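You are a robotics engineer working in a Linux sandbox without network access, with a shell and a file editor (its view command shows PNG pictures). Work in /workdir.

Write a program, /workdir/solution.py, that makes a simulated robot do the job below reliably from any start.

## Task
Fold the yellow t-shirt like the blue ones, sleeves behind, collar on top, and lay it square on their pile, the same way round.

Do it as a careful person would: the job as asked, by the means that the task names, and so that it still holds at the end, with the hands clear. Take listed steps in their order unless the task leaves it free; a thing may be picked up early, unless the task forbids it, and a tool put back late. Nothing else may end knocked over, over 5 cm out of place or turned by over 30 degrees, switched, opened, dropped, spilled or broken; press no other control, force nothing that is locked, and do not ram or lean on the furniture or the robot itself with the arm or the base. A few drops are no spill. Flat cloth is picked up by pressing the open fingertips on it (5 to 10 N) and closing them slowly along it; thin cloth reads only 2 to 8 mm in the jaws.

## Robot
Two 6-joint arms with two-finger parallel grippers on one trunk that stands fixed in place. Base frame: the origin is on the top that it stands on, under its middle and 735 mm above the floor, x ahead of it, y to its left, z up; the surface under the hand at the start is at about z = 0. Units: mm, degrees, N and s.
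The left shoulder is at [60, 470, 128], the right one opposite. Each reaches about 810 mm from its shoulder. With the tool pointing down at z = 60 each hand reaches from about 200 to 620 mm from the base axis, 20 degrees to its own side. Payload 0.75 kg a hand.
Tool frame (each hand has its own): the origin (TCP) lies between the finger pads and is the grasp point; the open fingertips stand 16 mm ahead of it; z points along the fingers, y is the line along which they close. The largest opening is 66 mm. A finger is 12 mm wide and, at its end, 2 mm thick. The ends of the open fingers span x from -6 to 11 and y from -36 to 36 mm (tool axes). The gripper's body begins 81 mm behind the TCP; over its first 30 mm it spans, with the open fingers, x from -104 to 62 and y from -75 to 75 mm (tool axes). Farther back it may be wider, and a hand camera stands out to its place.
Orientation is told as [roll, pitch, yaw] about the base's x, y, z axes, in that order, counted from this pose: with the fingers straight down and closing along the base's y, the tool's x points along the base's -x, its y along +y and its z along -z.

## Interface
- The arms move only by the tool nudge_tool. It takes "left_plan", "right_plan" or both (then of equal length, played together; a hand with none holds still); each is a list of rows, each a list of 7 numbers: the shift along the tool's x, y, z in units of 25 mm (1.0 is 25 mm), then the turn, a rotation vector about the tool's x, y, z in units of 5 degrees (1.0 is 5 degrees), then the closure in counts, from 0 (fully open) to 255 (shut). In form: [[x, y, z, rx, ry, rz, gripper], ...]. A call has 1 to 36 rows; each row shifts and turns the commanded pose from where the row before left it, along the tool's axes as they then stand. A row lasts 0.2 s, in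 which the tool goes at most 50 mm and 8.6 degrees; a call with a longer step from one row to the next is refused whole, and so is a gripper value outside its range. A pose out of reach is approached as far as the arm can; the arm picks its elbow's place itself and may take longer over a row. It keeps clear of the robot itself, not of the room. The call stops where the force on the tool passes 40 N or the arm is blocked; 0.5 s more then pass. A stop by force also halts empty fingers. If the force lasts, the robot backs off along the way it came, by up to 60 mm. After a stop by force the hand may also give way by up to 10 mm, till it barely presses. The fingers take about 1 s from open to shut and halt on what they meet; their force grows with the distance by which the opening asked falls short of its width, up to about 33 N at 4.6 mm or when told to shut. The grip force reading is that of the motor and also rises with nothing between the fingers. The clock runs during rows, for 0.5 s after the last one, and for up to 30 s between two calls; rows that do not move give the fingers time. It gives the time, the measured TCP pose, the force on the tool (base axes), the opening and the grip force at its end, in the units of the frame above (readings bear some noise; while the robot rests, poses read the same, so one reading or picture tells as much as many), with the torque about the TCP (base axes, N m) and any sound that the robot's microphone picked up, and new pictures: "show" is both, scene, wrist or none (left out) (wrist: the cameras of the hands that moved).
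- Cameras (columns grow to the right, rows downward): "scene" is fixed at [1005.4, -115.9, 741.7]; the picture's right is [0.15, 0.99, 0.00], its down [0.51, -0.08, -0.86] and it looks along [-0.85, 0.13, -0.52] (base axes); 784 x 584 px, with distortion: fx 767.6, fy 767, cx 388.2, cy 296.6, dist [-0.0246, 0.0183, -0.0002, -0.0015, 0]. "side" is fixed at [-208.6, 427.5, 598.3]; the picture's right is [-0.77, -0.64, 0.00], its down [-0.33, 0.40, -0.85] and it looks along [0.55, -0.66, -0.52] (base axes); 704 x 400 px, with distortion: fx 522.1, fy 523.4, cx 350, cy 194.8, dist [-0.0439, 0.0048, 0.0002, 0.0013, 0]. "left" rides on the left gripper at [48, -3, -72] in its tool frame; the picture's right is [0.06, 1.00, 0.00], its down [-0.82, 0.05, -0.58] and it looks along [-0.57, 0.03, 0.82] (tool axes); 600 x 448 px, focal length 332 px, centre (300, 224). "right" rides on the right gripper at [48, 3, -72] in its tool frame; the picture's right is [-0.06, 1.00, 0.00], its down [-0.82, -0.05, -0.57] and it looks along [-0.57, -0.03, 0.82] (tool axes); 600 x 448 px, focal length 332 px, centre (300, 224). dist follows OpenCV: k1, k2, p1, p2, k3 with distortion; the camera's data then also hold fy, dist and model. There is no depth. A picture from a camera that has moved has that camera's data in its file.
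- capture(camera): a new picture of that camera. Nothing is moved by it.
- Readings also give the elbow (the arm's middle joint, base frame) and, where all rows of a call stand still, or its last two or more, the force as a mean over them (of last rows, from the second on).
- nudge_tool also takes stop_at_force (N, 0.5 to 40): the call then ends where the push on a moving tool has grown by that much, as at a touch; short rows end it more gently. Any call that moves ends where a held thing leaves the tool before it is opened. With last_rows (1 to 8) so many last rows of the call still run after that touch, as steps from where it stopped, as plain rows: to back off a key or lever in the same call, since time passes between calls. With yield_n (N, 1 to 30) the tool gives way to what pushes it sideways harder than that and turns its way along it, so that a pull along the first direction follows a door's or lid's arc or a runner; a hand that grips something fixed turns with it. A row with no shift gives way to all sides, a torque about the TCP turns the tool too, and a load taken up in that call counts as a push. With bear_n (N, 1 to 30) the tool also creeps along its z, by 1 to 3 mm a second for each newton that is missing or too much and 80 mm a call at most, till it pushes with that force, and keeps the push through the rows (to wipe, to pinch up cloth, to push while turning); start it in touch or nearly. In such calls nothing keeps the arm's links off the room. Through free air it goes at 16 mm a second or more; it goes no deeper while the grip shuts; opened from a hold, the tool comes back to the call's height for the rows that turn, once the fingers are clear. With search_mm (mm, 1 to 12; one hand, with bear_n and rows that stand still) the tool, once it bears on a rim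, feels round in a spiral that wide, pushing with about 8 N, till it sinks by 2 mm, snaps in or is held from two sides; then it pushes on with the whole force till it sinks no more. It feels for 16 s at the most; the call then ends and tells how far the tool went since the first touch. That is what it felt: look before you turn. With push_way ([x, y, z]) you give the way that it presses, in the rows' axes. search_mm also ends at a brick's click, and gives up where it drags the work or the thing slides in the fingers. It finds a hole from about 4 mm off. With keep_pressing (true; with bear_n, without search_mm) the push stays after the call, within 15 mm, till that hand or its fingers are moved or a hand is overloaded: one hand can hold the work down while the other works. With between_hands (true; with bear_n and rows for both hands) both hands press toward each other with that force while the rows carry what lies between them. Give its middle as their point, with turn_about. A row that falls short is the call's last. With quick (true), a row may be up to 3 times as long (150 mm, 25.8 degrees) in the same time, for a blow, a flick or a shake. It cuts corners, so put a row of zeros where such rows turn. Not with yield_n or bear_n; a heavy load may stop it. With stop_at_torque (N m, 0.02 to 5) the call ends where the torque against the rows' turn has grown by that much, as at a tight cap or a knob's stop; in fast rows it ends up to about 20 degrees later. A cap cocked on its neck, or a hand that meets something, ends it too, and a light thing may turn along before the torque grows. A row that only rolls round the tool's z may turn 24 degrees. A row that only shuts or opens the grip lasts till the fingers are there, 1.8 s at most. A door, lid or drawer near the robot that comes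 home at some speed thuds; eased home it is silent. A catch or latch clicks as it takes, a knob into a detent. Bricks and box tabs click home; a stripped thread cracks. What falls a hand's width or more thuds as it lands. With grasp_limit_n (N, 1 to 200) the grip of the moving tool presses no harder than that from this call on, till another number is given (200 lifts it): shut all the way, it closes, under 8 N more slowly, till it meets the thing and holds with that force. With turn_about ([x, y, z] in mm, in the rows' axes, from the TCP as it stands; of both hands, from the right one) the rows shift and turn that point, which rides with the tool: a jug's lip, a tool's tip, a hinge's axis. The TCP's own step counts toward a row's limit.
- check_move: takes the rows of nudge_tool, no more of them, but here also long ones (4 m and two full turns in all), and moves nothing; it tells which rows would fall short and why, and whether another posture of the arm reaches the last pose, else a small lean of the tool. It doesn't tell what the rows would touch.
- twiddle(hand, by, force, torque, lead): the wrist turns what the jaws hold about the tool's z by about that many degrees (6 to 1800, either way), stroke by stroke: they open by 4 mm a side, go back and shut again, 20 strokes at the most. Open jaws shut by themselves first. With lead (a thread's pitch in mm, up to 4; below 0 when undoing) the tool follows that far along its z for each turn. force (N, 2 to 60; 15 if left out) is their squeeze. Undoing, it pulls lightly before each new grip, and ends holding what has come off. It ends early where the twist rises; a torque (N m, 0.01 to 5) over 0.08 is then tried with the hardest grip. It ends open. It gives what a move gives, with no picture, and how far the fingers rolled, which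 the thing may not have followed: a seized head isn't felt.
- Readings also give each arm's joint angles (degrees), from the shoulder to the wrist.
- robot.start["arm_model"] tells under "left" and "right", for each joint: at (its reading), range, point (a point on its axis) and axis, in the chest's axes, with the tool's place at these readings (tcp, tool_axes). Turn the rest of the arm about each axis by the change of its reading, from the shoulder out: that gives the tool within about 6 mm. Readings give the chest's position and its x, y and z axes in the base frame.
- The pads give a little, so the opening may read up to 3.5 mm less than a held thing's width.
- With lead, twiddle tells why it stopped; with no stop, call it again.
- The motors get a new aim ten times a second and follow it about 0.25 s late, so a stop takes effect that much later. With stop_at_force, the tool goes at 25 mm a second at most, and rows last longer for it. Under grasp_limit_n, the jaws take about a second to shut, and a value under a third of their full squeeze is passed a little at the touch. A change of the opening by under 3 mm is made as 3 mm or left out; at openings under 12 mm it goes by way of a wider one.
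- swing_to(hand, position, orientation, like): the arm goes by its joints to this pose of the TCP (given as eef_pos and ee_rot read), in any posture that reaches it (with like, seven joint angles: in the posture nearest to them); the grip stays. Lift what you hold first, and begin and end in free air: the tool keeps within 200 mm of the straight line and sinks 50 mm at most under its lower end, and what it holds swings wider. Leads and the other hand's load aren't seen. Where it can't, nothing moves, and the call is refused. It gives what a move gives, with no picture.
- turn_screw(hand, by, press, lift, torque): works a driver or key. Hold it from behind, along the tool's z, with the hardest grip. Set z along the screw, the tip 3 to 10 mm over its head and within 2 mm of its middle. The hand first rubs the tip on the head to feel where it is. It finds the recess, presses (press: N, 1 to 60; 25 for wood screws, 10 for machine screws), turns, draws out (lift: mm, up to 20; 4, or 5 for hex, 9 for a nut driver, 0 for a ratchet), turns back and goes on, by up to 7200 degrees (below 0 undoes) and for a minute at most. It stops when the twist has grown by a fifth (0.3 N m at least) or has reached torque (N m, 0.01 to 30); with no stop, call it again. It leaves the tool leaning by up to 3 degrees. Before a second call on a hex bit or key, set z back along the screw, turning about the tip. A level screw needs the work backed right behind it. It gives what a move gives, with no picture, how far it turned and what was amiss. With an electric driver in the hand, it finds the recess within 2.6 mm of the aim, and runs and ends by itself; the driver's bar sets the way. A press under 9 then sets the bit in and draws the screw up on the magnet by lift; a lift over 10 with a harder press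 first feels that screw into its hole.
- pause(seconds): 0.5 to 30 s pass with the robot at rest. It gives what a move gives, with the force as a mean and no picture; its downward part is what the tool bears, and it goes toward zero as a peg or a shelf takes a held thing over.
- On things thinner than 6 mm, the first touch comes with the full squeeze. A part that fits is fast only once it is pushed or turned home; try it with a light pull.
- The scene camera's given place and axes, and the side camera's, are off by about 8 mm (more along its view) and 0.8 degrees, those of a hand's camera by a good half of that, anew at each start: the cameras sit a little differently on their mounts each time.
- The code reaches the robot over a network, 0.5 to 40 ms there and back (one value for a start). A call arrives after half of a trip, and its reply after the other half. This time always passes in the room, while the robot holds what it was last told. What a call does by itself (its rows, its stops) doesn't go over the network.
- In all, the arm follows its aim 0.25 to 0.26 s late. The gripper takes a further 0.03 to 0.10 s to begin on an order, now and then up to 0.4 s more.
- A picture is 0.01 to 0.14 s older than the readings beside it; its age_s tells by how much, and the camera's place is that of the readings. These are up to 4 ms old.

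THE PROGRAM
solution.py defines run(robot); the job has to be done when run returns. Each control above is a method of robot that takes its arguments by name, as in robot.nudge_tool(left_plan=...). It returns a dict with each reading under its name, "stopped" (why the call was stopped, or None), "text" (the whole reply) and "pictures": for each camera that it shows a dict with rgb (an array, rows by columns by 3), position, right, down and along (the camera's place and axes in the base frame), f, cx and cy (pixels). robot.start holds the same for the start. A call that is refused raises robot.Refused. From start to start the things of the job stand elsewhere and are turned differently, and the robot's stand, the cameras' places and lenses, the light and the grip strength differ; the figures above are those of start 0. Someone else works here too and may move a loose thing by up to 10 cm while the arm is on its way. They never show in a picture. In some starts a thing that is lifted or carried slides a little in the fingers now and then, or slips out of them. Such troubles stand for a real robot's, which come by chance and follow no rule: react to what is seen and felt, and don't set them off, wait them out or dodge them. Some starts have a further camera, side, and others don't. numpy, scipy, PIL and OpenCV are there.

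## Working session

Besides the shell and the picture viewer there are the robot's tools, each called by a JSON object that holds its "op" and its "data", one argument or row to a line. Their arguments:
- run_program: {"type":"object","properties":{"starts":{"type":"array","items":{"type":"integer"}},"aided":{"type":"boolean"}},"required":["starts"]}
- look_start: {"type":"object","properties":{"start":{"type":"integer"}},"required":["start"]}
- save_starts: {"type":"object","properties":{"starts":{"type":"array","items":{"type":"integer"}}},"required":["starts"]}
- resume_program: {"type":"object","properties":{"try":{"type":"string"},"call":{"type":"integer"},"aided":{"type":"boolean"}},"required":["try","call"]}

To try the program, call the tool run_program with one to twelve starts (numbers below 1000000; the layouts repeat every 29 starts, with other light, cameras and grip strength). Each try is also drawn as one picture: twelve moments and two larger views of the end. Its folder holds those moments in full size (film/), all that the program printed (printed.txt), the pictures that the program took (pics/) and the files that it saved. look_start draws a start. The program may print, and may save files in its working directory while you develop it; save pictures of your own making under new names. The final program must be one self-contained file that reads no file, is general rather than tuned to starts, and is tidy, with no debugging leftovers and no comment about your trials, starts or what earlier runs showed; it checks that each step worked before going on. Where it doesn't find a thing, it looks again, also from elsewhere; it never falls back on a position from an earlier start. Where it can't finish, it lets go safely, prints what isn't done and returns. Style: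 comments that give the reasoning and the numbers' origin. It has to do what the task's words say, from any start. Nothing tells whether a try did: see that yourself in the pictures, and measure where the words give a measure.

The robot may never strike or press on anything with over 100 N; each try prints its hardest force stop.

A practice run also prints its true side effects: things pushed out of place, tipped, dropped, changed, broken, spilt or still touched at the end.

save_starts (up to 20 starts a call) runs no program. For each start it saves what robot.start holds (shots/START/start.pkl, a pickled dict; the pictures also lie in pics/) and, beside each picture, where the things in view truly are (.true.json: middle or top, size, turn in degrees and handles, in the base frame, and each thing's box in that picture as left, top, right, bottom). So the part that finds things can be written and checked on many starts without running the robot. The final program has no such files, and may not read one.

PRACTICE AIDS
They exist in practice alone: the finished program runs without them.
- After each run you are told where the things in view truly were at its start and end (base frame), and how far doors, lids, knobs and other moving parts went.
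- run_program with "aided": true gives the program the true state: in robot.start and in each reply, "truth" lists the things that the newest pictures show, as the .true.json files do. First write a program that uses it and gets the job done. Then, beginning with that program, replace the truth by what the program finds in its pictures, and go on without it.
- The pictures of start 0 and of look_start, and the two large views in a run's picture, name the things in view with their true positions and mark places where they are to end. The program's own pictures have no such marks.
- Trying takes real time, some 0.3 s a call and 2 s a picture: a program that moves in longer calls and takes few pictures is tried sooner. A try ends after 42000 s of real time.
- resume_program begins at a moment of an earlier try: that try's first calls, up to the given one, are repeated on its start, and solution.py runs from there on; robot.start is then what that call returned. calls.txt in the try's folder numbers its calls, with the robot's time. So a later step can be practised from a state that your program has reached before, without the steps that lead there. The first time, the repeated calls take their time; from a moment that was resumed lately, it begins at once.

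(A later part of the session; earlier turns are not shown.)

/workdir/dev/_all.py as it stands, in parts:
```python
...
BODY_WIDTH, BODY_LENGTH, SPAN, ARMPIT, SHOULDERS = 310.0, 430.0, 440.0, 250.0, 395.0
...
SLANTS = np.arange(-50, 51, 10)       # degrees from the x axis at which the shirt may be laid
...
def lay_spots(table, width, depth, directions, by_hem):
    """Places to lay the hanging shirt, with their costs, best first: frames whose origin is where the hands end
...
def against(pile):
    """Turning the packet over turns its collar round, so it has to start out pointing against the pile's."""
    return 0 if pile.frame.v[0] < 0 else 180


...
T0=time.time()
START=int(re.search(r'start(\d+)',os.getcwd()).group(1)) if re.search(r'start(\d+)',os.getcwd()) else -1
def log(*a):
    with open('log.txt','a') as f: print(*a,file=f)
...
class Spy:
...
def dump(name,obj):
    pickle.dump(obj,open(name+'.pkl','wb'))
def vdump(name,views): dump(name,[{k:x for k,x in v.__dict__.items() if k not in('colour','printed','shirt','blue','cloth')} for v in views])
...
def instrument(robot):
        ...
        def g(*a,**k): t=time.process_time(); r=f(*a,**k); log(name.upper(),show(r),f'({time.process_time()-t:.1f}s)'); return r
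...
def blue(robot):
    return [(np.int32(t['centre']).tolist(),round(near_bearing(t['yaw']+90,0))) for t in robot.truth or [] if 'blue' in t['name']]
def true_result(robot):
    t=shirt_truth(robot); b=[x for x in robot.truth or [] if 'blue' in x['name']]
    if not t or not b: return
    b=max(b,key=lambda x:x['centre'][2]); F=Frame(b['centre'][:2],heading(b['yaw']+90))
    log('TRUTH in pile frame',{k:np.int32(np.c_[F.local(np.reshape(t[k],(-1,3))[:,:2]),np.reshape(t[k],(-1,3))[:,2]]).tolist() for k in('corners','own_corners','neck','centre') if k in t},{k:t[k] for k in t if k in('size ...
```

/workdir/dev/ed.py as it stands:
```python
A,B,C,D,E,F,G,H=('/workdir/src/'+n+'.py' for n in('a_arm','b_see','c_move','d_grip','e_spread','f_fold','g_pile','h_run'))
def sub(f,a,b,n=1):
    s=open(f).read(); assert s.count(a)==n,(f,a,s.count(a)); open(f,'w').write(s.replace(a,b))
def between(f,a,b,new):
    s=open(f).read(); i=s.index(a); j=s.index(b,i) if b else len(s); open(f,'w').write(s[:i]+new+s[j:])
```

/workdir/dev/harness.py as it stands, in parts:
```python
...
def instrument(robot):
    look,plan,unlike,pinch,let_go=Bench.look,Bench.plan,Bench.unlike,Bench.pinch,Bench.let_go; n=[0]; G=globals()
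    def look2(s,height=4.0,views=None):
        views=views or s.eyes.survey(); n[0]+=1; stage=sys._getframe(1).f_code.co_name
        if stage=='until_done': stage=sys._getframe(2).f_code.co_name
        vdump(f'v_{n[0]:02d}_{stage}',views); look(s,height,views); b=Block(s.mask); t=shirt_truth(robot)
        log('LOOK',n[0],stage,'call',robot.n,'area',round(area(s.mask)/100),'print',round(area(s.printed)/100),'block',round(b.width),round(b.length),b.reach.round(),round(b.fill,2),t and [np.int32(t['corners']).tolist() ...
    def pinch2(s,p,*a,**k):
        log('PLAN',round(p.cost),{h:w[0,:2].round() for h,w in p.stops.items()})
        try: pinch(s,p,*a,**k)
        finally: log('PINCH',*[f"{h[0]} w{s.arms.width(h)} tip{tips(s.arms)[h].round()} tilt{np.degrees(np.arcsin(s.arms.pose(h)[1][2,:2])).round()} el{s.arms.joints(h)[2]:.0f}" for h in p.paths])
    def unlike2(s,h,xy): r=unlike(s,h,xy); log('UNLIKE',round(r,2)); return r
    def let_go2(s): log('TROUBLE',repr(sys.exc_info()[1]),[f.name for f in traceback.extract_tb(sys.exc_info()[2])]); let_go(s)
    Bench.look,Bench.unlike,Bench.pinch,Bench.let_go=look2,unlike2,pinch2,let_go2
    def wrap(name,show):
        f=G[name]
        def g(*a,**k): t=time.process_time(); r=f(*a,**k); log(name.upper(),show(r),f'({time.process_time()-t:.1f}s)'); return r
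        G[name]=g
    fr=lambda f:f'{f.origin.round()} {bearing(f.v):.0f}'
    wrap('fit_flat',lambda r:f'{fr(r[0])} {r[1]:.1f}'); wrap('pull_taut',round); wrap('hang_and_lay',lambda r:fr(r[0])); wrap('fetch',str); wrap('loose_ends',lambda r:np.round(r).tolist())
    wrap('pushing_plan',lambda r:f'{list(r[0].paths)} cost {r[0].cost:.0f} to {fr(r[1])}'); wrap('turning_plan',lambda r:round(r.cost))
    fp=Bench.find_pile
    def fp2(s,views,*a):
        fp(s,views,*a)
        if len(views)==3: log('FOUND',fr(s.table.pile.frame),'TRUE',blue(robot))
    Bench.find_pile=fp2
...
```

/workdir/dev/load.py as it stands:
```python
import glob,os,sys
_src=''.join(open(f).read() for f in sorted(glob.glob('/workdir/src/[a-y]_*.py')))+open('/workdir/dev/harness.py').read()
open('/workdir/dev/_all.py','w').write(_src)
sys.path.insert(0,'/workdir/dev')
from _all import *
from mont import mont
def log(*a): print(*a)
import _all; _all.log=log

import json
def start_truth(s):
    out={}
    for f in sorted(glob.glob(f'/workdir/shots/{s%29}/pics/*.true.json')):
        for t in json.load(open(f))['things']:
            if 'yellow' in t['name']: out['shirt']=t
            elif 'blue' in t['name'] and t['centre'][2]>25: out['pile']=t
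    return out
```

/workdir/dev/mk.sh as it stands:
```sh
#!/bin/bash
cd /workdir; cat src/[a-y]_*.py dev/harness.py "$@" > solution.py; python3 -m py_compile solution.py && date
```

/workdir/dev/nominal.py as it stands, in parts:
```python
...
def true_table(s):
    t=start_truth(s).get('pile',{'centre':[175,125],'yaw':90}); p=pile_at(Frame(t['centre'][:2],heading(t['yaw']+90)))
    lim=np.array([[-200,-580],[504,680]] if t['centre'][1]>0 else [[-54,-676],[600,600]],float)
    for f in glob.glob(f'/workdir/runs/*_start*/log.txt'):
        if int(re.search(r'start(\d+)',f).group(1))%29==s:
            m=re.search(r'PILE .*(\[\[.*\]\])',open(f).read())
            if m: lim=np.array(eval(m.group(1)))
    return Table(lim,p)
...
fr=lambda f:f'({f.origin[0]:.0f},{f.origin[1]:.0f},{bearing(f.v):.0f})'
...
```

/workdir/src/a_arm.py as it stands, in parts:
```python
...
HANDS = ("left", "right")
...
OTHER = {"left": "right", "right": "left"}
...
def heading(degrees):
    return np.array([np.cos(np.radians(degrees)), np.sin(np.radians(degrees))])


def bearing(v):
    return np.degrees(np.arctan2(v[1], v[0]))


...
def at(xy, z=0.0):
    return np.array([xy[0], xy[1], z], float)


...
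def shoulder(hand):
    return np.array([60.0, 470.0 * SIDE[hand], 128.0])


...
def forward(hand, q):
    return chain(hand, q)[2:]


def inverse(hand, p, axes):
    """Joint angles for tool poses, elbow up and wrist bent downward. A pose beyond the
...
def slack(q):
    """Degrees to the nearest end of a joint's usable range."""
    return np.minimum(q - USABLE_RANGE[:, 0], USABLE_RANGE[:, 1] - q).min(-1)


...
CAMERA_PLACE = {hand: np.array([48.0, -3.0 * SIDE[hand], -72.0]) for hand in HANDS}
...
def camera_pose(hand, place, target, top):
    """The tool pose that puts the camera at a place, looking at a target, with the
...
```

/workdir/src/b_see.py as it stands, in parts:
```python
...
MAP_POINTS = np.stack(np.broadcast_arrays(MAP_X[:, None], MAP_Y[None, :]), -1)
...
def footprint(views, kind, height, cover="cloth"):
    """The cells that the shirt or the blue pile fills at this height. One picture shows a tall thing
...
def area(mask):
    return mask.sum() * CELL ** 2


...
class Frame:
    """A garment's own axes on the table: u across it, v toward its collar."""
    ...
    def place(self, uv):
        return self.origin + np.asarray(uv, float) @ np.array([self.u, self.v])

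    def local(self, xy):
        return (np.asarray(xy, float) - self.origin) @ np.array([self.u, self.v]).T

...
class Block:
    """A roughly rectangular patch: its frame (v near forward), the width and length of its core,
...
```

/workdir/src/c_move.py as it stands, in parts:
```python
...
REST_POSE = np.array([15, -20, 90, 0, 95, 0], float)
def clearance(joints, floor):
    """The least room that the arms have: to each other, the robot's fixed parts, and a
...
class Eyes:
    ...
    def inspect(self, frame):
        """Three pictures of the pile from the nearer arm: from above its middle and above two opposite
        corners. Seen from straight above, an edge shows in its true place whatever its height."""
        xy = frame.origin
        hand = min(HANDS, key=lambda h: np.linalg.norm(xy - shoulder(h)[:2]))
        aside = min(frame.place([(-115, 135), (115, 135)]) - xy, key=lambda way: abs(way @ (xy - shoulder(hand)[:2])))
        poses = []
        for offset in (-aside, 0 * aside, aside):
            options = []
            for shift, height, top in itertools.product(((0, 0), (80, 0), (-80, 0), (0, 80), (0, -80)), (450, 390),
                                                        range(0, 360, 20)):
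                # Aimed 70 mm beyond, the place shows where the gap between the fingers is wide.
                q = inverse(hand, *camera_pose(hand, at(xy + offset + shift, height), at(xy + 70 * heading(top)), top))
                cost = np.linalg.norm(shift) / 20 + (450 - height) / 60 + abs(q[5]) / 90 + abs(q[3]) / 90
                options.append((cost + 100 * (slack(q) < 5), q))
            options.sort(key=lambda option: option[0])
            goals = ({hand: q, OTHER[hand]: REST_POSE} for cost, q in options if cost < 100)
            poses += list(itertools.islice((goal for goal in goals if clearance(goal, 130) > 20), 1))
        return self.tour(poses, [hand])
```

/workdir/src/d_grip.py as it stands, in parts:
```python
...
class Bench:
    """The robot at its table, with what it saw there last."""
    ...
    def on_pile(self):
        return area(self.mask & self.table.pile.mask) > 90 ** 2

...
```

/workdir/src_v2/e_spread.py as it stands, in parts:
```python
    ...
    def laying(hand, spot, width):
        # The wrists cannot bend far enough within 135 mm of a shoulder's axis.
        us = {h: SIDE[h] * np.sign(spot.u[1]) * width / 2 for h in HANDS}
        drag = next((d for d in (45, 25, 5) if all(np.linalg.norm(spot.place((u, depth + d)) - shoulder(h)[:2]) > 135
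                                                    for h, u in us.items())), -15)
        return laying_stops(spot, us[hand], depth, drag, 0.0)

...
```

```bash
cd /workdir && cat > /tmp/e.py <<'E'
import sys; sys.path.insert(0,'/workdir/dev')
from ed import *
between(G,"    # Beyond this cost, a hand misses","    if crowded",'''    if bench.on_pile():
        # Taken off the pile, a packet falls any way, and to sort it out the hands need 110 mm on that side.
        crowded = area(bench.mask) < 1.8 * pile.area and np.abs(MAP_POINTS[pile.mask][:, 1]).min() < 110
    else:
        # Beyond this cost, a hand misses a sleeve or a corner of the hem.
        crowded = lay_spots(bench.table, BODY_WIDTH - 10, BODY_LENGTH - 15, SLANTS + against(pile), True)[0][0] > 30
''')
E
python3 /tmp/e.py; cat > dev/e15.py <<'E'
real_run=run
class Cap(BaseException): pass
def run(robot):
    robot=Spy(robot); instrument(robot); G=globals(); n=[0]
    ready,fa,hp,pinch=Bench.get_ready,faults,hanging_plan,Bench.pinch
    def ready2(b):
        ready(b); p=b.table.pile; log('PILE',p.frame.origin.round(),round(bearing(p.frame.v)),p.width,p.length,p.height,b.table.limits.tolist()); log('TRUE',blue(robot))
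        os.makedirs('/workdir/cal',exist_ok=True); pickle.dump((b.arms.zero_error,b.arms.mount_error,b.eyes.fingers),open(f'/workdir/cal/{START}.pkl','wb'))
    def fa2(pile,views):
        n[0]+=1; vdump(f'v_laid{n[0]}',views); dump(f'pile{n[0]}',{**pile.__dict__,'frame':(pile.frame.origin,pile.frame.v)}); log(f'MEASURE laid{n[0]} call',robot.n,'min',round((time.time()-T0)/60))
        r=fa(pile,views); b=Block(footprint(views,'shirt',12.,'shirt'),pile.frame.v); log('FAULTS',round(b.width),round(b.length),' '.join(f"{k}{v:.2f}" for k,v in zip('col pile size edge out sq smooth'.split(),r.values()))); true_result(robot); return r
    def hp2(b,grips,laying,ordered):
        r=hp(b,grips,laying,ordered); log('HOLD',('side' if isinstance(laying,SidewaysLaying) else 'hem' if laying.by_hem else 'tips'),r and round(r.cost)); return r
    def pinch2(*a,**k):
        if time.time()-T0>CAP*60: raise Cap()
        return pinch(*a,**k)
    Bench.get_ready=ready2; G['faults']=fa2; G['hanging_plan']=hp2; Bench.pinch=pinch2
    try: real_run(robot)
    except Cap: log('CAPPED')
    except Exception: log(traceback.format_exc()); raise
    log('END call',robot.n,'min',round((time.time()-T0)/60),blue(robot))
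CAP=100
E
bash dev/mk.sh dev/e15.py; cat dev/t.py; python3 dev/t.py 024/50 2>&1 | tail -12 | cut -c1-200
```

```text
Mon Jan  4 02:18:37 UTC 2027
import sys; sys.path.insert(0,'/workdir/dev')
from fake import *
import types,glob
for a in sys.argv[1:]:
    R,S=a.split('/'); S=int(S)
    d=f'/tmp/000_start{S}'; os.makedirs(d,exist_ok=True); os.chdir(d); open('log.txt','w')
    M=types.ModuleType('M'); exec(open('/workdir/solution.py').read().replace("/workdir/cal","/tmp/cal"),M.__dict__)
    r=f'/workdir/runs/{R}_start{S}/'
    seq=sorted(glob.glob(r+'v_[0-9]*.pkl')); laid=glob.glob(r+'v_laid*.pkl')[0]
    it=iter(seq[:1]+seq+[laid]*99); state=[r+'v_pile.pkl']
    def survey(s):
        f=next(it); state[0]=laid if f==laid else state[0]; return M.vload(f)
    M.Eyes.survey=survey; M.Eyes.calibrate=lambda s:[]; M.Eyes.inspect=lambda s,xy:M.vload(state[0]); M.vdump=lambda *a:0; M.Bench.unlike=lambda *a:0; M.ALLOWANCES=(.85,)
    M.run(Fake(S)); os.system('grep -v "^  c" log.txt | cut -c1-120 | tail -62')
    ~~~~~^^^^^^^^^
  File "<string>", line 1824, in run
  File "<string>", line 1717, in run
  File "<string>", line 1707, in succeeds
  File "<string>", line 1689, in fold_and_stack
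  File "<string>", line 1813, in ready2
  File "<string>", line 884, in get_ready
  File "/workdir/dev/t.py", line 13, in <lambda>
    M.Eyes.survey=survey; M.Eyes.calibrate=lambda s:[]; M.Eyes.inspect=lambda s,xy:M.vload(state[0]); M.vdump=lambda *a:0; M.Bench.unlike=lambda *a:0; M.ALLOWANCES=(.85,)
                                                                                   ~~~~~~~^^^^^^^^^^
  File "<string>", line 1757, in vload
FileNotFoundError: [Errno 2] No such file or directory: '/workdir/runs/024_start50/v_pile.pkl'
```

```bash
cd /workdir && python3 dev/t.py 022/26 2>&1 | tail -12 | cut -c1-160; cat > /tmp/i.py <<'E'
import sys; sys.path.insert(0,'/workdir/dev')
from nominal import *
class Ey(Eyes):
    def tour(s,poses,c):
        h=c[0]; return [ (lambda p,a:p+a@CAMERA_PLACE[h])(*forward(h,g[h])) for g in poses]
for f in [true_table(s).pile.frame for s in range(0,29,2)]+[Frame(o[:2],heading(o[2])) for o in((249,-160,13),(199,188,-166),(240,122,174),(338,190,-173),(214,-116,4))]:
    r=Ey(None).inspect(f); print(fr(f),*[np.int32([*f.local(p[:2]),p[2]]) for p in r])
E
python3 /tmp/i.py
```

```text
Traceback (most recent call last):
  File "/workdir/dev/t.py", line 14, in <module>
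    M.run(Fake(S)); os.system('grep -v "^  c" log.txt | cut -c1-120 | tail -62')
    ~~~~~^^^^^^^^^
  File "<string>", line 1824, in run
  File "<string>", line 1717, in run
  File "<string>", line 1707, in succeeds
  File "<string>", line 1690, in fold_and_stack
  File "<string>", line 1288, in open_out
  File "<string>", line 1786, in g
  File "<string>", line 1789, in <lambda>
TypeError: 'Frame' object is not subscriptable
(271,-322,35) [-115 -135  450] [  0   0 450] [115 135 450]
(175,125,180) [ 114 -135  450] [  0   0 450] [-34 135 450]
(321,482,145) [-115 -135  449] [  0   0 450] [115 135 450]
(416,303,-177) [ 115 -135  450] [  0   0 450] [-115  135  450]
(254,247,146) [ 115 -135  450] [  0   0 450] [-115  135  450]
(249,-233,-12) [-115 -135  450] [  0   0 450] [115 135 450]
(295,347,159) [ 114 -135  450] [  0   0 450] [-114  135  450]
(123,-192,-19) [ 114 -135  450] [  0   0 450] [-114  135  450]
(169,-194,-13) [ -37 -117  450] [  0   0 450] [114 135 450]
(202,221,171) [ 115 -135  450] [  0   0 450] [-115  135  450]
(303,320,-158) [ 115 -135  450] [  0   0 450] [-114  135  449]
(253,188,154) [ 115 -135  450] [  0   0 450] [-115  134  450]
(140,-228,-4) [-115 -135  450] [  0   0 450] [115 134 450]
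(179,-118,1) [ -35 -136  450] [  0   0 450] [115 134 450]
(85,-229,17) [-114 -135  450] [  0   0 450] [114 134 450]
(249,-160,13) [-115 -135  450] [  0   0 450] [115 135 450]
(199,188,-166) [ 114 -135  450] [  0   0 450] [-114  135  449]
(240,122,174) [ 115 -135  450] [  0   0 450] [-114  135  449]
(338,190,-173) [ 115 -134  450] [  0   0 450] [-115  134  450]
(214,-116,4) [ -35 -140  450] [  0   0 450] [114 135 450]
```

```bash
cd /workdir && sed -i "s/wrap('hang_and_lay',lambda r:fr(r\[0\]))/wrap('hang_and_lay',fr)/" dev/harness.py && sed -i 's/key=lambda way: abs(way @ (xy - shoulder(hand)\[:2\])))/key=lambda way: abs(way @ xy))     # clear of the pole/' src/c_move.py && python3 /tmp/i.py | grep -vE '\[ ?-?11[45] -13[45]  4[45].\] \[  0   0 450\] \[ ?-?11[45] +13[45] +4[45].\]'; bash dev/mk.sh dev/e15.py; python3 dev/t.py 022/26 2>&1 | tail -12 | cut -c1-160
```

```text
(175,125,180) [-114 -134  390] [  0   0 450] [114 135 450]
(321,482,145) [ 115 -135  449] [  0   0 450] [-180   89  449]
(416,303,-177) [-110  -55  449] [  0   0 450] [115 135 450]
(253,188,154) [-115 -134  390] [  0   0 450] [114 135 450]
(179,-118,1) [ 114 -135  450] [  0   0 450] [-114  134  389]
(249,-160,13) [ 114 -135  450] [  0   0 450] [-114  135  390]
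(240,122,174) [ -35 -126  449] [  0   0 450] [115 135 449]
(338,190,-173) [ -35 -144  449] [  0   0 450] [115 135 449]
(214,-116,4) [ 115 -135  450] [  0   0 450] [-114  134  390]
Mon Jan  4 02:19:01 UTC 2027
FOUND [ 177. -115.] 2 TRUE []
FOUND [ 177. -115.] 2 TRUE []
TURNING_PLAN 3152 (2.9s)
PLAN 3152 {'right': array([319.,  88.]), 'left': array([378., 197.])}
PINCH r w66.0 tip[  64. -171.  130.] tilt[-25.   0.] el118 l w66.0 tip[341. 395. 325.] tilt[-15.  -0.] el90
TROUBLE Trouble('the shirt is out of reach') ['until_done', 'act', 'pinch2', 'pinch2', 'pinch']
LOOK 8 stack call 84 area 424 print 136 block 188 219 [103. 113.  99. 128.] 0.87 None
MEASURE laid1 call 84 min 1
FAULTS 189 219 col0.41 pile0.00 size0.57 edge1.30 out2.17 sq0.48 smooth0.30
TROUBLE Trouble('something sticks out') ['succeeds', 'fold_and_stack', 'examine']
END call 85 min 1 []
Not done: something sticks out
```

```bash
cd /workdir && cat > /tmp/e.py <<'E'
import sys; sys.path.insert(0,'/workdir/dev')
from ed import *
between(C,"        xy = frame.origin\n",None,'''        hand = min(HANDS, key=lambda h: np.linalg.norm(frame.origin - shoulder(h)[:2]))

        def above(u, v):
            """The cheapest free pose with the camera over this place, and its cost."""
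            options = []
            for shift, height, top in itertools.product(((0, 0), (80, 0), (-80, 0), (0, 80), (0, -80)), (450, 390),
                                                        range(0, 360, 20)):
                # Aimed 70 mm beyond, the pile shows where the gap between the fingers is wide.
                q = inverse(hand, *camera_pose(hand, at(frame.place((u, v)) + shift, height),
                                               at(frame.origin + 70 * heading(top)), top))
                if slack(q) >= 5:
                    options.append((np.linalg.norm(shift) / 20 + (450 - height) / 60 + (abs(q[5]) + abs(q[3])) / 90,
                                    {hand: q, OTHER[hand]: REST_POSE}))
            options.sort(key=lambda option: option[0])
            return next((option for option in options if clearance(option[1], 130) > 20), (100.0, None))

        poses = min(([above(-u, -135), above(0, 0), above(u, 135)] for u in (-115, 115)),
                    key=lambda diagonal: sum(cost for cost, _ in diagonal))
        return self.tour([pose for _, pose in poses if pose], [hand])
''')
E
python3 /tmp/e.py; python3 /tmp/i.py | grep -vE '\[ ?-?11[45] -13[45]  4[45].\] \[  0   0 450\] \[ ?-?11[45] +13[45] +4[45].\]'; bash dev/mk.sh dev/e15.py
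```

```text
(175,125,180) [-114 -134  390] [  0   0 450] [114 135 450]
(179,-118,1) [ 114 -135  450] [  0   0 450] [-114  134  389]
(214,-116,4) [ 115 -135  450] [  0   0 450] [-114  134  390]
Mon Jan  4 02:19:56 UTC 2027
```

{"op": "run_program", "data": {
  "starts": [68,80,82,83,73,60,62,64,87,72,84,77],
  "aided": true
}}

```text
start 68: the program ran to its end; ended at 602 s after 336 calls; force stops 0; side effects: tee pile was pushed out of place; picture: runs/025_start68/film.png
truly, at the start (base frame, mm): yellow t-shirt middle [216.0, 73.0, 31.0], its own corners (two of the hem, then the upper outer ends) [[192.0, 50.0, 8.0], [218.0, 54.0, 1.0], [305.0, 18.0, 1.0], [151.0, 153.0, 2.0]], the middle of its top edge [249.0, 106.0, 2.0], 22% lying open; folded blue t-shirt middle [249.0, -233.0, 31.0], turned -102.0 degrees; folded blue t-shirt middle [251.0, -236.0, 10.0], turned -103.0 degrees
truly, at the end (base frame, mm): yellow t-shirt middle [531.0, -11.0, 11.0], its own corners (two of the hem, then the upper outer ends) [[564.0, 235.0, 2.0], [354.0, 111.0, 4.0], [590.0, -128.0, 7.0], [486.0, -38.0, 1.0]], the middle of its top edge [579.0, -210.0, 16.0], 45% lying open; folded blue t-shirt middle [261.0, -289.0, 31.0], turned -92.0 degrees; folded blue t-shirt middle [263.0, -291.0, 10.0], turned -93.0 degrees

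start 80: the program ran to its end; ended at 567 s after 308 calls; force stops 0; side effects: tee pile was pushed out of place; picture: runs/025_start80/film.png
truly, at the start (base frame, mm): yellow t-shirt middle [314.0, -114.0, 31.0], its own corners (two of the hem, then the upper outer ends) [[346.0, -102.0, 8.0], [320.0, -95.0, 1.0], [255.0, -28.0, 1.0], [343.0, -213.0, 2.0]], the middle of its top edge [271.0, -131.0, 2.0], 21% lying open; folded blue t-shirt middle [254.0, 188.0, 31.0], turned 64.0 degrees; folded blue t-shirt middle [252.0, 191.0, 10.0], turned 63.0 degrees
truly, at the end (base frame, mm): yellow t-shirt middle [172.0, 55.0, 11.0], its own corners (two of the hem, then the upper outer ends) [[112.0, -142.0, 4.0], [321.0, -106.0, 2.0], [85.0, -18.0, 3.0], [259.0, 105.0, 10.0]], the middle of its top edge [117.0, 205.0, 23.0], 51% lying open; folded blue t-shirt middle [312.0, 318.0, 31.0], turned 70.0 degrees; folded blue t-shirt middle [308.0, 317.0, 10.0], turned 69.0 degrees

start 82: the program ran to its end; ended at 597 s after 325 calls; force stops 0; side effects: tee pile was pushed out of place; picture: runs/025_start82/film.png
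truly, at the start (base frame, mm): yellow t-shirt middle [168.0, 161.0, 31.0], its own corners (two of the hem, then the upper outer ends) [[139.0, 143.0, 8.0], [166.0, 142.0, 1.0], [243.0, 88.0, 1.0], [121.0, 253.0, 2.0]], the middle of its top edge [208.0, 186.0, 2.0], 21% lying open; folded blue t-shirt middle [140.0, -228.0, 31.0], turned -94.0 degrees; folded blue t-shirt middle [142.0, -231.0, 10.0], turned -95.0 degrees
truly, at the end (base frame, mm): yellow t-shirt middle [520.0, 71.0, 9.0], its own corners (two of the hem, then the upper outer ends) [[288.0, 166.0, 4.0], [552.0, 291.0, 13.0], [458.0, -18.0, 2.0], [582.0, 150.0, 28.0]], the middle of its top edge [583.0, -95.0, 30.0], 46% lying open; folded blue t-shirt middle [255.0, -233.0, 31.0], turned -93.0 degrees; folded blue t-shirt middle [257.0, -235.0, 10.0], turned -94.0 degrees

start 83: the program ran to its end; ended at 602 s after 320 calls; force stops 0; side effects: none; picture: runs/025_start83/film.png
truly, at the start (base frame, mm): yellow t-shirt middle [296.0, -116.0, 31.0], its own corners (two of the hem, then the upper outer ends) [[330.0, -110.0, 8.0], [306.0, -99.0, 1.0], [254.0, -21.0, 1.0], [306.0, -219.0, 2.0]], the middle of its top edge [250.0, -125.0, 2.0], 22% lying open; folded blue t-shirt middle [278.0, 303.0, 31.0], turned 86.0 degrees; folded blue t-shirt middle [276.0, 305.0, 10.0], turned 85.0 degrees
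truly, at the end (base frame, mm): yellow t-shirt middle [217.0, 14.0, 6.0], its own corners (two of the hem, then the upper outer ends) [[303.0, 3.0, 6.0], [143.0, -254.0, 15.0], [426.0, -71.0, 2.0], [106.0, 247.0, 3.0]], the middle of its top edge [315.0, 156.0, 2.0], 67% lying open; folded blue t-shirt middle [274.0, 302.0, 31.0], turned 90.0 degrees; folded blue t-shirt middle [270.0, 299.0, 10.0], turned 89.0 degrees

start 73: the program ran to its end; ended at 724 s after 382 calls; force stops 0; side effects: tee pile was pushed out of place; picture: runs/025_start73/film.png
truly, at the start (base frame, mm): yellow t-shirt middle [273.0, 66.0, 31.0], its own corners (two of the hem, then the upper outer ends) [[303.0, 82.0, 8.0], [277.0, 85.0, 1.0], [204.0, 144.0, 1.0], [313.0, -29.0, 2.0]], the middle of its top edge [232.0, 44.0, 2.0], 21% lying open; folded blue t-shirt middle [394.0, 415.0, 31.0], turned 119.0 degrees; folded blue t-shirt middle [391.0, 416.0, 10.0], turned 118.0 degrees
truly, at the end (base frame, mm): yellow t-shirt middle [436.0, 46.0, 10.0], its own corners (two of the hem, then the upper outer ends) [[275.0, -124.0, 2.0], [534.0, -174.0, 5.0], [367.0, 99.0, 33.0], [392.0, 41.0, 1.0]], the middle of its top edge [489.0, 207.0, 26.0], 52% lying open; folded blue t-shirt middle [298.0, 298.0, 31.0], turned 92.0 degrees; folded blue t-shirt middle [301.0, 297.0, 10.0], turned 92.0 degrees

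start 60: the program ran to its end; ended at 696 s after 370 calls; force stops 0; side effects: tee pile was pushed out of place; picture: runs/025_start60/film.png
truly, at the start (base frame, mm): yellow t-shirt middle [301.0, -171.0, 31.0], its own corners (two of the hem, then the upper outer ends) [[333.0, -159.0, 8.0], [307.0, -152.0, 1.0], [242.0, -85.0, 1.0], [330.0, -270.0, 2.0]], the middle of its top edge [258.0, -188.0, 2.0], 21% lying open
truly, at the end (base frame, mm): yellow t-shirt middle [239.0, -41.0, 5.0], its own corners (two of the hem, then the upper outer ends) [[378.0, 169.0, 5.0], [489.0, -108.0, 11.0], [209.0, -292.0, 11.0], [83.0, 148.0, 14.0]], the middle of its top edge [199.0, -70.0, 18.0], 78% lying open; folded blue t-shirt middle [276.0, 303.0, 31.0], turned 82.0 degrees; folded blue t-shirt middle [277.0, 295.0, 10.0], turned 82.0 degrees

start 62: the program ran to its end; ended at 634 s after 340 calls; force stops 0; side effects: tee pile was pushed out of place; picture: runs/025_start62/film.png
truly, at the start (base frame, mm): yellow t-shirt middle [320.0, 77.0, 31.0], its own corners (two of the hem, then the upper outer ends) [[354.0, 82.0, 8.0], [330.0, 93.0, 1.0], [280.0, 172.0, 1.0], [328.0, -27.0, 2.0]], the middle of its top edge [274.0, 68.0, 2.0], 22% lying open; folded blue t-shirt middle [321.0, 482.0, 31.0], turned 55.0 degrees; folded blue t-shirt middle [320.0, 485.0, 10.0], turned 54.0 degrees
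truly, at the end (base frame, mm): yellow t-shirt middle [211.0, 27.0, 6.0], its own corners (two of the hem, then the upper outer ends) [[399.0, -80.0, 2.0], [187.0, -253.0, 8.0], [304.0, 49.0, 8.0], [293.0, 223.0, 8.0]], the middle of its top edge [101.0, 203.0, 14.0], 62% lying open; folded blue t-shirt middle [259.0, 328.0, 31.0], turned 69.0 degrees; folded blue t-shirt middle [259.0, 329.0, 10.0], turned 69.0 degrees

start 64: the program ran to its end; ended at 620 s after 324 calls; force stops 0; side effects: tee pile was pushed out of place; picture: runs/025_start64/film.png
truly, at the start (base frame, mm): yellow t-shirt middle [280.0, 38.0, 31.0], its own corners (two of the hem, then the upper outer ends) [[310.0, 54.0, 8.0], [284.0, 57.0, 1.0], [211.0, 116.0, 1.0], [319.0, -57.0, 2.0]], the middle of its top edge [239.0, 16.0, 2.0], 22% lying open; folded blue t-shirt middle [416.0, 303.0, 31.0], turned 93.0 degrees; folded blue t-shirt middle [413.0, 305.0, 10.0], turned 92.0 degrees
truly, at the end (base frame, mm): yellow t-shirt middle [274.0, -19.0, 6.0], its own corners (two of the hem, then the upper outer ends) [[512.0, -129.0, 2.0], [443.0, 174.0, 13.0], [129.0, 204.0, 22.0], [217.0, -279.0, 16.0]], the middle of its top edge [249.0, -23.0, 6.0], 75% lying open; folded blue t-shirt middle [252.0, 318.0, 31.0], turned 65.0 degrees; folded blue t-shirt middle [255.0, 322.0, 10.0], turned 65.0 degrees

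start 87: the program ran to its end; ended at 669 s after 358 calls; force stops 0; side effects: none; picture: runs/025_start87/film.png
truly, at the start (base frame, mm): yellow t-shirt middle [210.0, -41.0, 31.0], its own corners (two of the hem, then the upper outer ends) [[180.0, -57.0, 8.0], [206.0, -60.0, 1.0], [280.0, -119.0, 1.0], [169.0, 54.0, 2.0]], the middle of its top edge [251.0, -18.0, 2.0], 21% lying open; folded blue t-shirt middle [271.0, -322.0, 31.0], turned -55.0 degrees; folded blue t-shirt middle [274.0, -322.0, 10.0], turned -56.0 degrees
truly, at the end (base frame, mm): yellow t-shirt middle [479.0, -6.0, 5.0], its own corners (two of the hem, then the upper outer ends) [[264.0, 138.0, 12.0], [289.0, -170.0, 2.0], [574.0, -244.0, 16.0], [567.0, 243.0, 14.0]], the middle of its top edge [489.0, 0.0, 6.0], 74% lying open; folded blue t-shirt middle [284.0, -319.0, 31.0], turned -76.0 degrees; folded blue t-shirt middle [287.0, -318.0, 10.0], turned -77.0 degrees

start 72: the program ran to its end; ended at 616 s after 323 calls; force stops 0; side effects: tee pile was pushed out of place; picture: runs/025_start72/film.png
truly, at the start (base frame, mm): yellow t-shirt middle [130.0, 101.0, 31.0], its own corners (two of the hem, then the upper outer ends) [[97.0, 94.0, 8.0], [121.0, 84.0, 1.0], [176.0, 8.0, 1.0], [116.0, 204.0, 2.0]], the middle of its top edge [175.0, 112.0, 2.0], 21% lying open; folded blue t-shirt middle [123.0, -192.0, 31.0], turned -109.0 degrees; folded blue t-shirt middle [125.0, -195.0, 10.0], turned -110.0 degrees
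truly, at the end (base frame, mm): yellow t-shirt middle [511.0, -4.0, 11.0], its own corners (two of the hem, then the upper outer ends) [[587.0, 215.0, 4.0], [371.0, 140.0, 2.0], [422.0, -135.0, 4.0], [434.0, 7.0, 6.0]], the middle of its top edge [501.0, -126.0, 41.0], 51% lying open; folded blue t-shirt middle [260.0, -222.0, 31.0], turned -103.0 degrees; folded blue t-shirt middle [261.0, -226.0, 10.0], turned -103.0 degrees

start 84: the program ran to its end; ended at 588 s after 312 calls; force stops 0; side effects: tee pile was pushed out of place; picture: runs/025_start84/film.png
truly, at the start (base frame, mm): yellow t-shirt middle [127.0, 161.0, 31.0], its own corners (two of the hem, then the upper outer ends) [[94.0, 150.0, 8.0], [120.0, 143.0, 1.0], [181.0, 72.0, 1.0], [104.0, 261.0, 2.0]], the middle of its top edge [171.0, 176.0, 2.0], 21% lying open; folded blue t-shirt middle [179.0, -118.0, 31.0], turned -89.0 degrees
truly, at the end (base frame, mm): yellow t-shirt middle [214.0, -15.0, 5.0], its own corners (two of the hem, then the upper outer ends) [[394.0, 159.0, 2.0], [111.0, 232.0, 2.0], [230.0, -77.0, 1.0], [379.0, -162.0, 8.0]], the middle of its top edge [126.0, -192.0, 2.0], 74% lying open; folded blue t-shirt middle [264.0, -328.0, 31.0], turned -63.0 degrees; folded blue t-shirt middle [265.0, -324.0, 10.0], turned -64.0 degrees

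start 77: the program ran to its end; ended at 601 s after 324 calls; force stops 0; side effects: tee pile was pushed out of place; picture: runs/025_start77/film.png
truly, at the start (base frame, mm): yellow t-shirt middle [313.0, 55.0, 31.0], its own corners (two of the hem, then the upper outer ends) [[343.0, 70.0, 8.0], [317.0, 74.0, 1.0], [245.0, 134.0, 1.0], [352.0, -41.0, 2.0]], the middle of its top edge [272.0, 33.0, 2.0], 22% lying open; folded blue t-shirt middle [380.0, 393.0, 31.0], turned 91.0 degrees; folded blue t-shirt middle [377.0, 396.0, 10.0], turned 90.0 degrees
truly, at the end (base frame, mm): yellow t-shirt middle [139.0, -2.0, 9.0], its own corners (two of the hem, then the upper outer ends) [[13.0, -266.0, 9.0], [281.0, -162.0, 2.0], [248.0, 162.0, 54.0], [257.0, -29.0, 15.0]], the middle of its top edge [120.0, 186.0, 12.0], 59% lying open; folded blue t-shirt middle [279.0, 218.0, 31.0], turned 102.0 degrees; folded blue t-shirt middle [280.0, 217.0, 10.0], turned 101.0 degrees
```

```bash
cd /workdir; python3 dev/b.py 025 60 62 64 68 72 73 77 80 82 83 84 87 | sed 's/| 1o^ m1.. tips w... //' | cut -c1-420; python3 dev/laid.py 265 6 'runs/025_*'
```

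```text
== 60 | 1o^ m110 push | 2o^ m110 push | 3o^ m110 tips w427 | 4o^ m32 hem w289 | 5o m8 | 6S 217x419 | 7S 145x410 | 8H 176x195 push | 9P^ [196x230 size1.21 edge1.07 out1.79] !something sticks out | 10o^ m87 push | 11o^ m86 FETCH | 12o m91 tips w428 | 13o^ m23 tips w464 | 14o m24 tips w489 | 15o m31 tips w477 | 16o m36 hem min104
== 62 | 2o^ m33 hem w279 | 3o m11 hem w306 | 4o m6 | 5S 218x431 | 6S 131x431 | 7H 144x194 push push push | 8P^ [158x217 size1.19 edge0.90] !not of pile's size | 9o^ m96 push | 10o^ m85 FETCH | 11o^ m83 tips w441 | 12o^ m24 tips w482 | 13o m30 tips min104
== 64 | 2o^ m30 hem w297 | 3o m8 | 4S 211x429 | 5S 142x422 | 6H 155x206 push push | 7P^ [172x228 edge0.87 out1.45] !something sticks out | 8o^ m96 push | 9o^ m80 FETCH | 10o^ m84 tips w422 | 11o^ m21 tips w485 | 12o m30 tips w483 | 13o^ m36 hem min108
== 68 | 2o^ m32 hem w301 | 3o m5 | 4S 218x418 | 5S 153x423 !empty | 6S 152x423 !empty | 7S 153x423 | 8S 150x424 | 9H 161x200 push | 10P^ [173x222 out1.01] !something sticks out | 11o^ m98 push | 12o^ m95 FETCH | 13o m84 tips w447 | 14o^ m40 tips min101
== 72 | 2o^ m31 hem w294 | 3o m7 | 4S 222x419 | 5S 159x429 | 6S 153x426 | 7H 175x202 push | 8P^ [193x221 pile13.86 size1.20 edge0.88 out1.46 smooth0.83] !pile has moved under s | 9o^ m90 FETCH | 10o^ m89 tips w439 | 11o^ m38 tips w435 | 12o m30 tips w466 | 13o m41 tips min107
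== 73 | 2o^ m34 hem w309 | 3o m6 | 4S 231x419 | 5S 172x419 | 6H 178x212 push push push | 7P^ [190x226 size1.32 out1.32] !something sticks out | 8o^ m90 push | 9o^ m90 push | 10o^ m70 FETCH | 11o^ m88 tips w478 | 12o m24 tips w474 | 13o m20 tips w476 | 14o m26 tips w448 | 15o m40 tips min107
== 77 | 2o^ m30 hem w319 | 3o m6 | 4S 220x426 | 5S 145x425 | 6H 156x204 push push | 7P^ [163x226 size1.00 edge0.89 out1.48 sq1.20] !something sticks out | 8o^ m92 push | 9o^ m93 FETCH | 10o^ m79 tips w475 | 11o^ m26 tips w463 | 12o m17 tips w484 | 13o m28 tips min103
== 80 | 2o^ m30 hem w298 | 3o m4 | 4S 218x411 | 5S 142x411 | 6H 148x196 | 7P^ [198x211 col1.27 size1.20 edge1.12 out1.87] !something sticks out | 8o^ m91 push | 9o^ m93 FETCH | 10o^ m80 tips w406 | 11o^ m30 tips w462 | 12o m32 tips w434 | 13o m40 tips min102
== 82 | 2o^ m28 hem w314 | 3o m5 | 4S 230x422 | 5S 168x428 | 6H 177x207 push | 7P^ [188x220 out0.88 smooth1.02] !not smooth | 8o^ m91 FETCH | 9o m80 tips w480 | 10o m35 tips w418 | 11o m35 tips w481 | 12o m39 tips w466 | 13o m44 tips min107
== 83 | 2o^ m32 hem w313 | 3o m6 | 4S 229x416 | 5S 156x424 | 6H 165x200 push | 7P^ [164x221 size0.96 out1.47] !something sticks out | 8o^ m97 push | 9o^ m94 FETCH | 10o^ m83 tips w487 | 11o^ m25 hem w384 | 12o m16 tips w483 | 13o m30 tips min104
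== 84 | 2o^ m32 hem w308 | 3o m8 | 4S 225x419 | 5S 144x422 | 6S 144x418 | 7H 172x202 push | 8P^ [196x210 size1.07 out1.17 smooth0.92] !something sticks out | 9o^ m94 push | 10o^ m71 FETCH | 11o m94 tips w469 | 12o^ m32 tips w434 | 13o^ m17 tips min100
== 87 | 2o^ m31 hem w306 | 3o m5 | 4S 217x422 | 5S 139x424 | 6S 132x417 | 7H 145x204 push push push | 8P^ [163x230 size1.09 out1.21 sq1.10] !something sticks out | 9o^ m94 push | 10o^ m92 FETCH | 11o m95 tips w469 | 12o^ m29 tips w482 | 13o m29 tips w484 | 14o m33 hem min107
```

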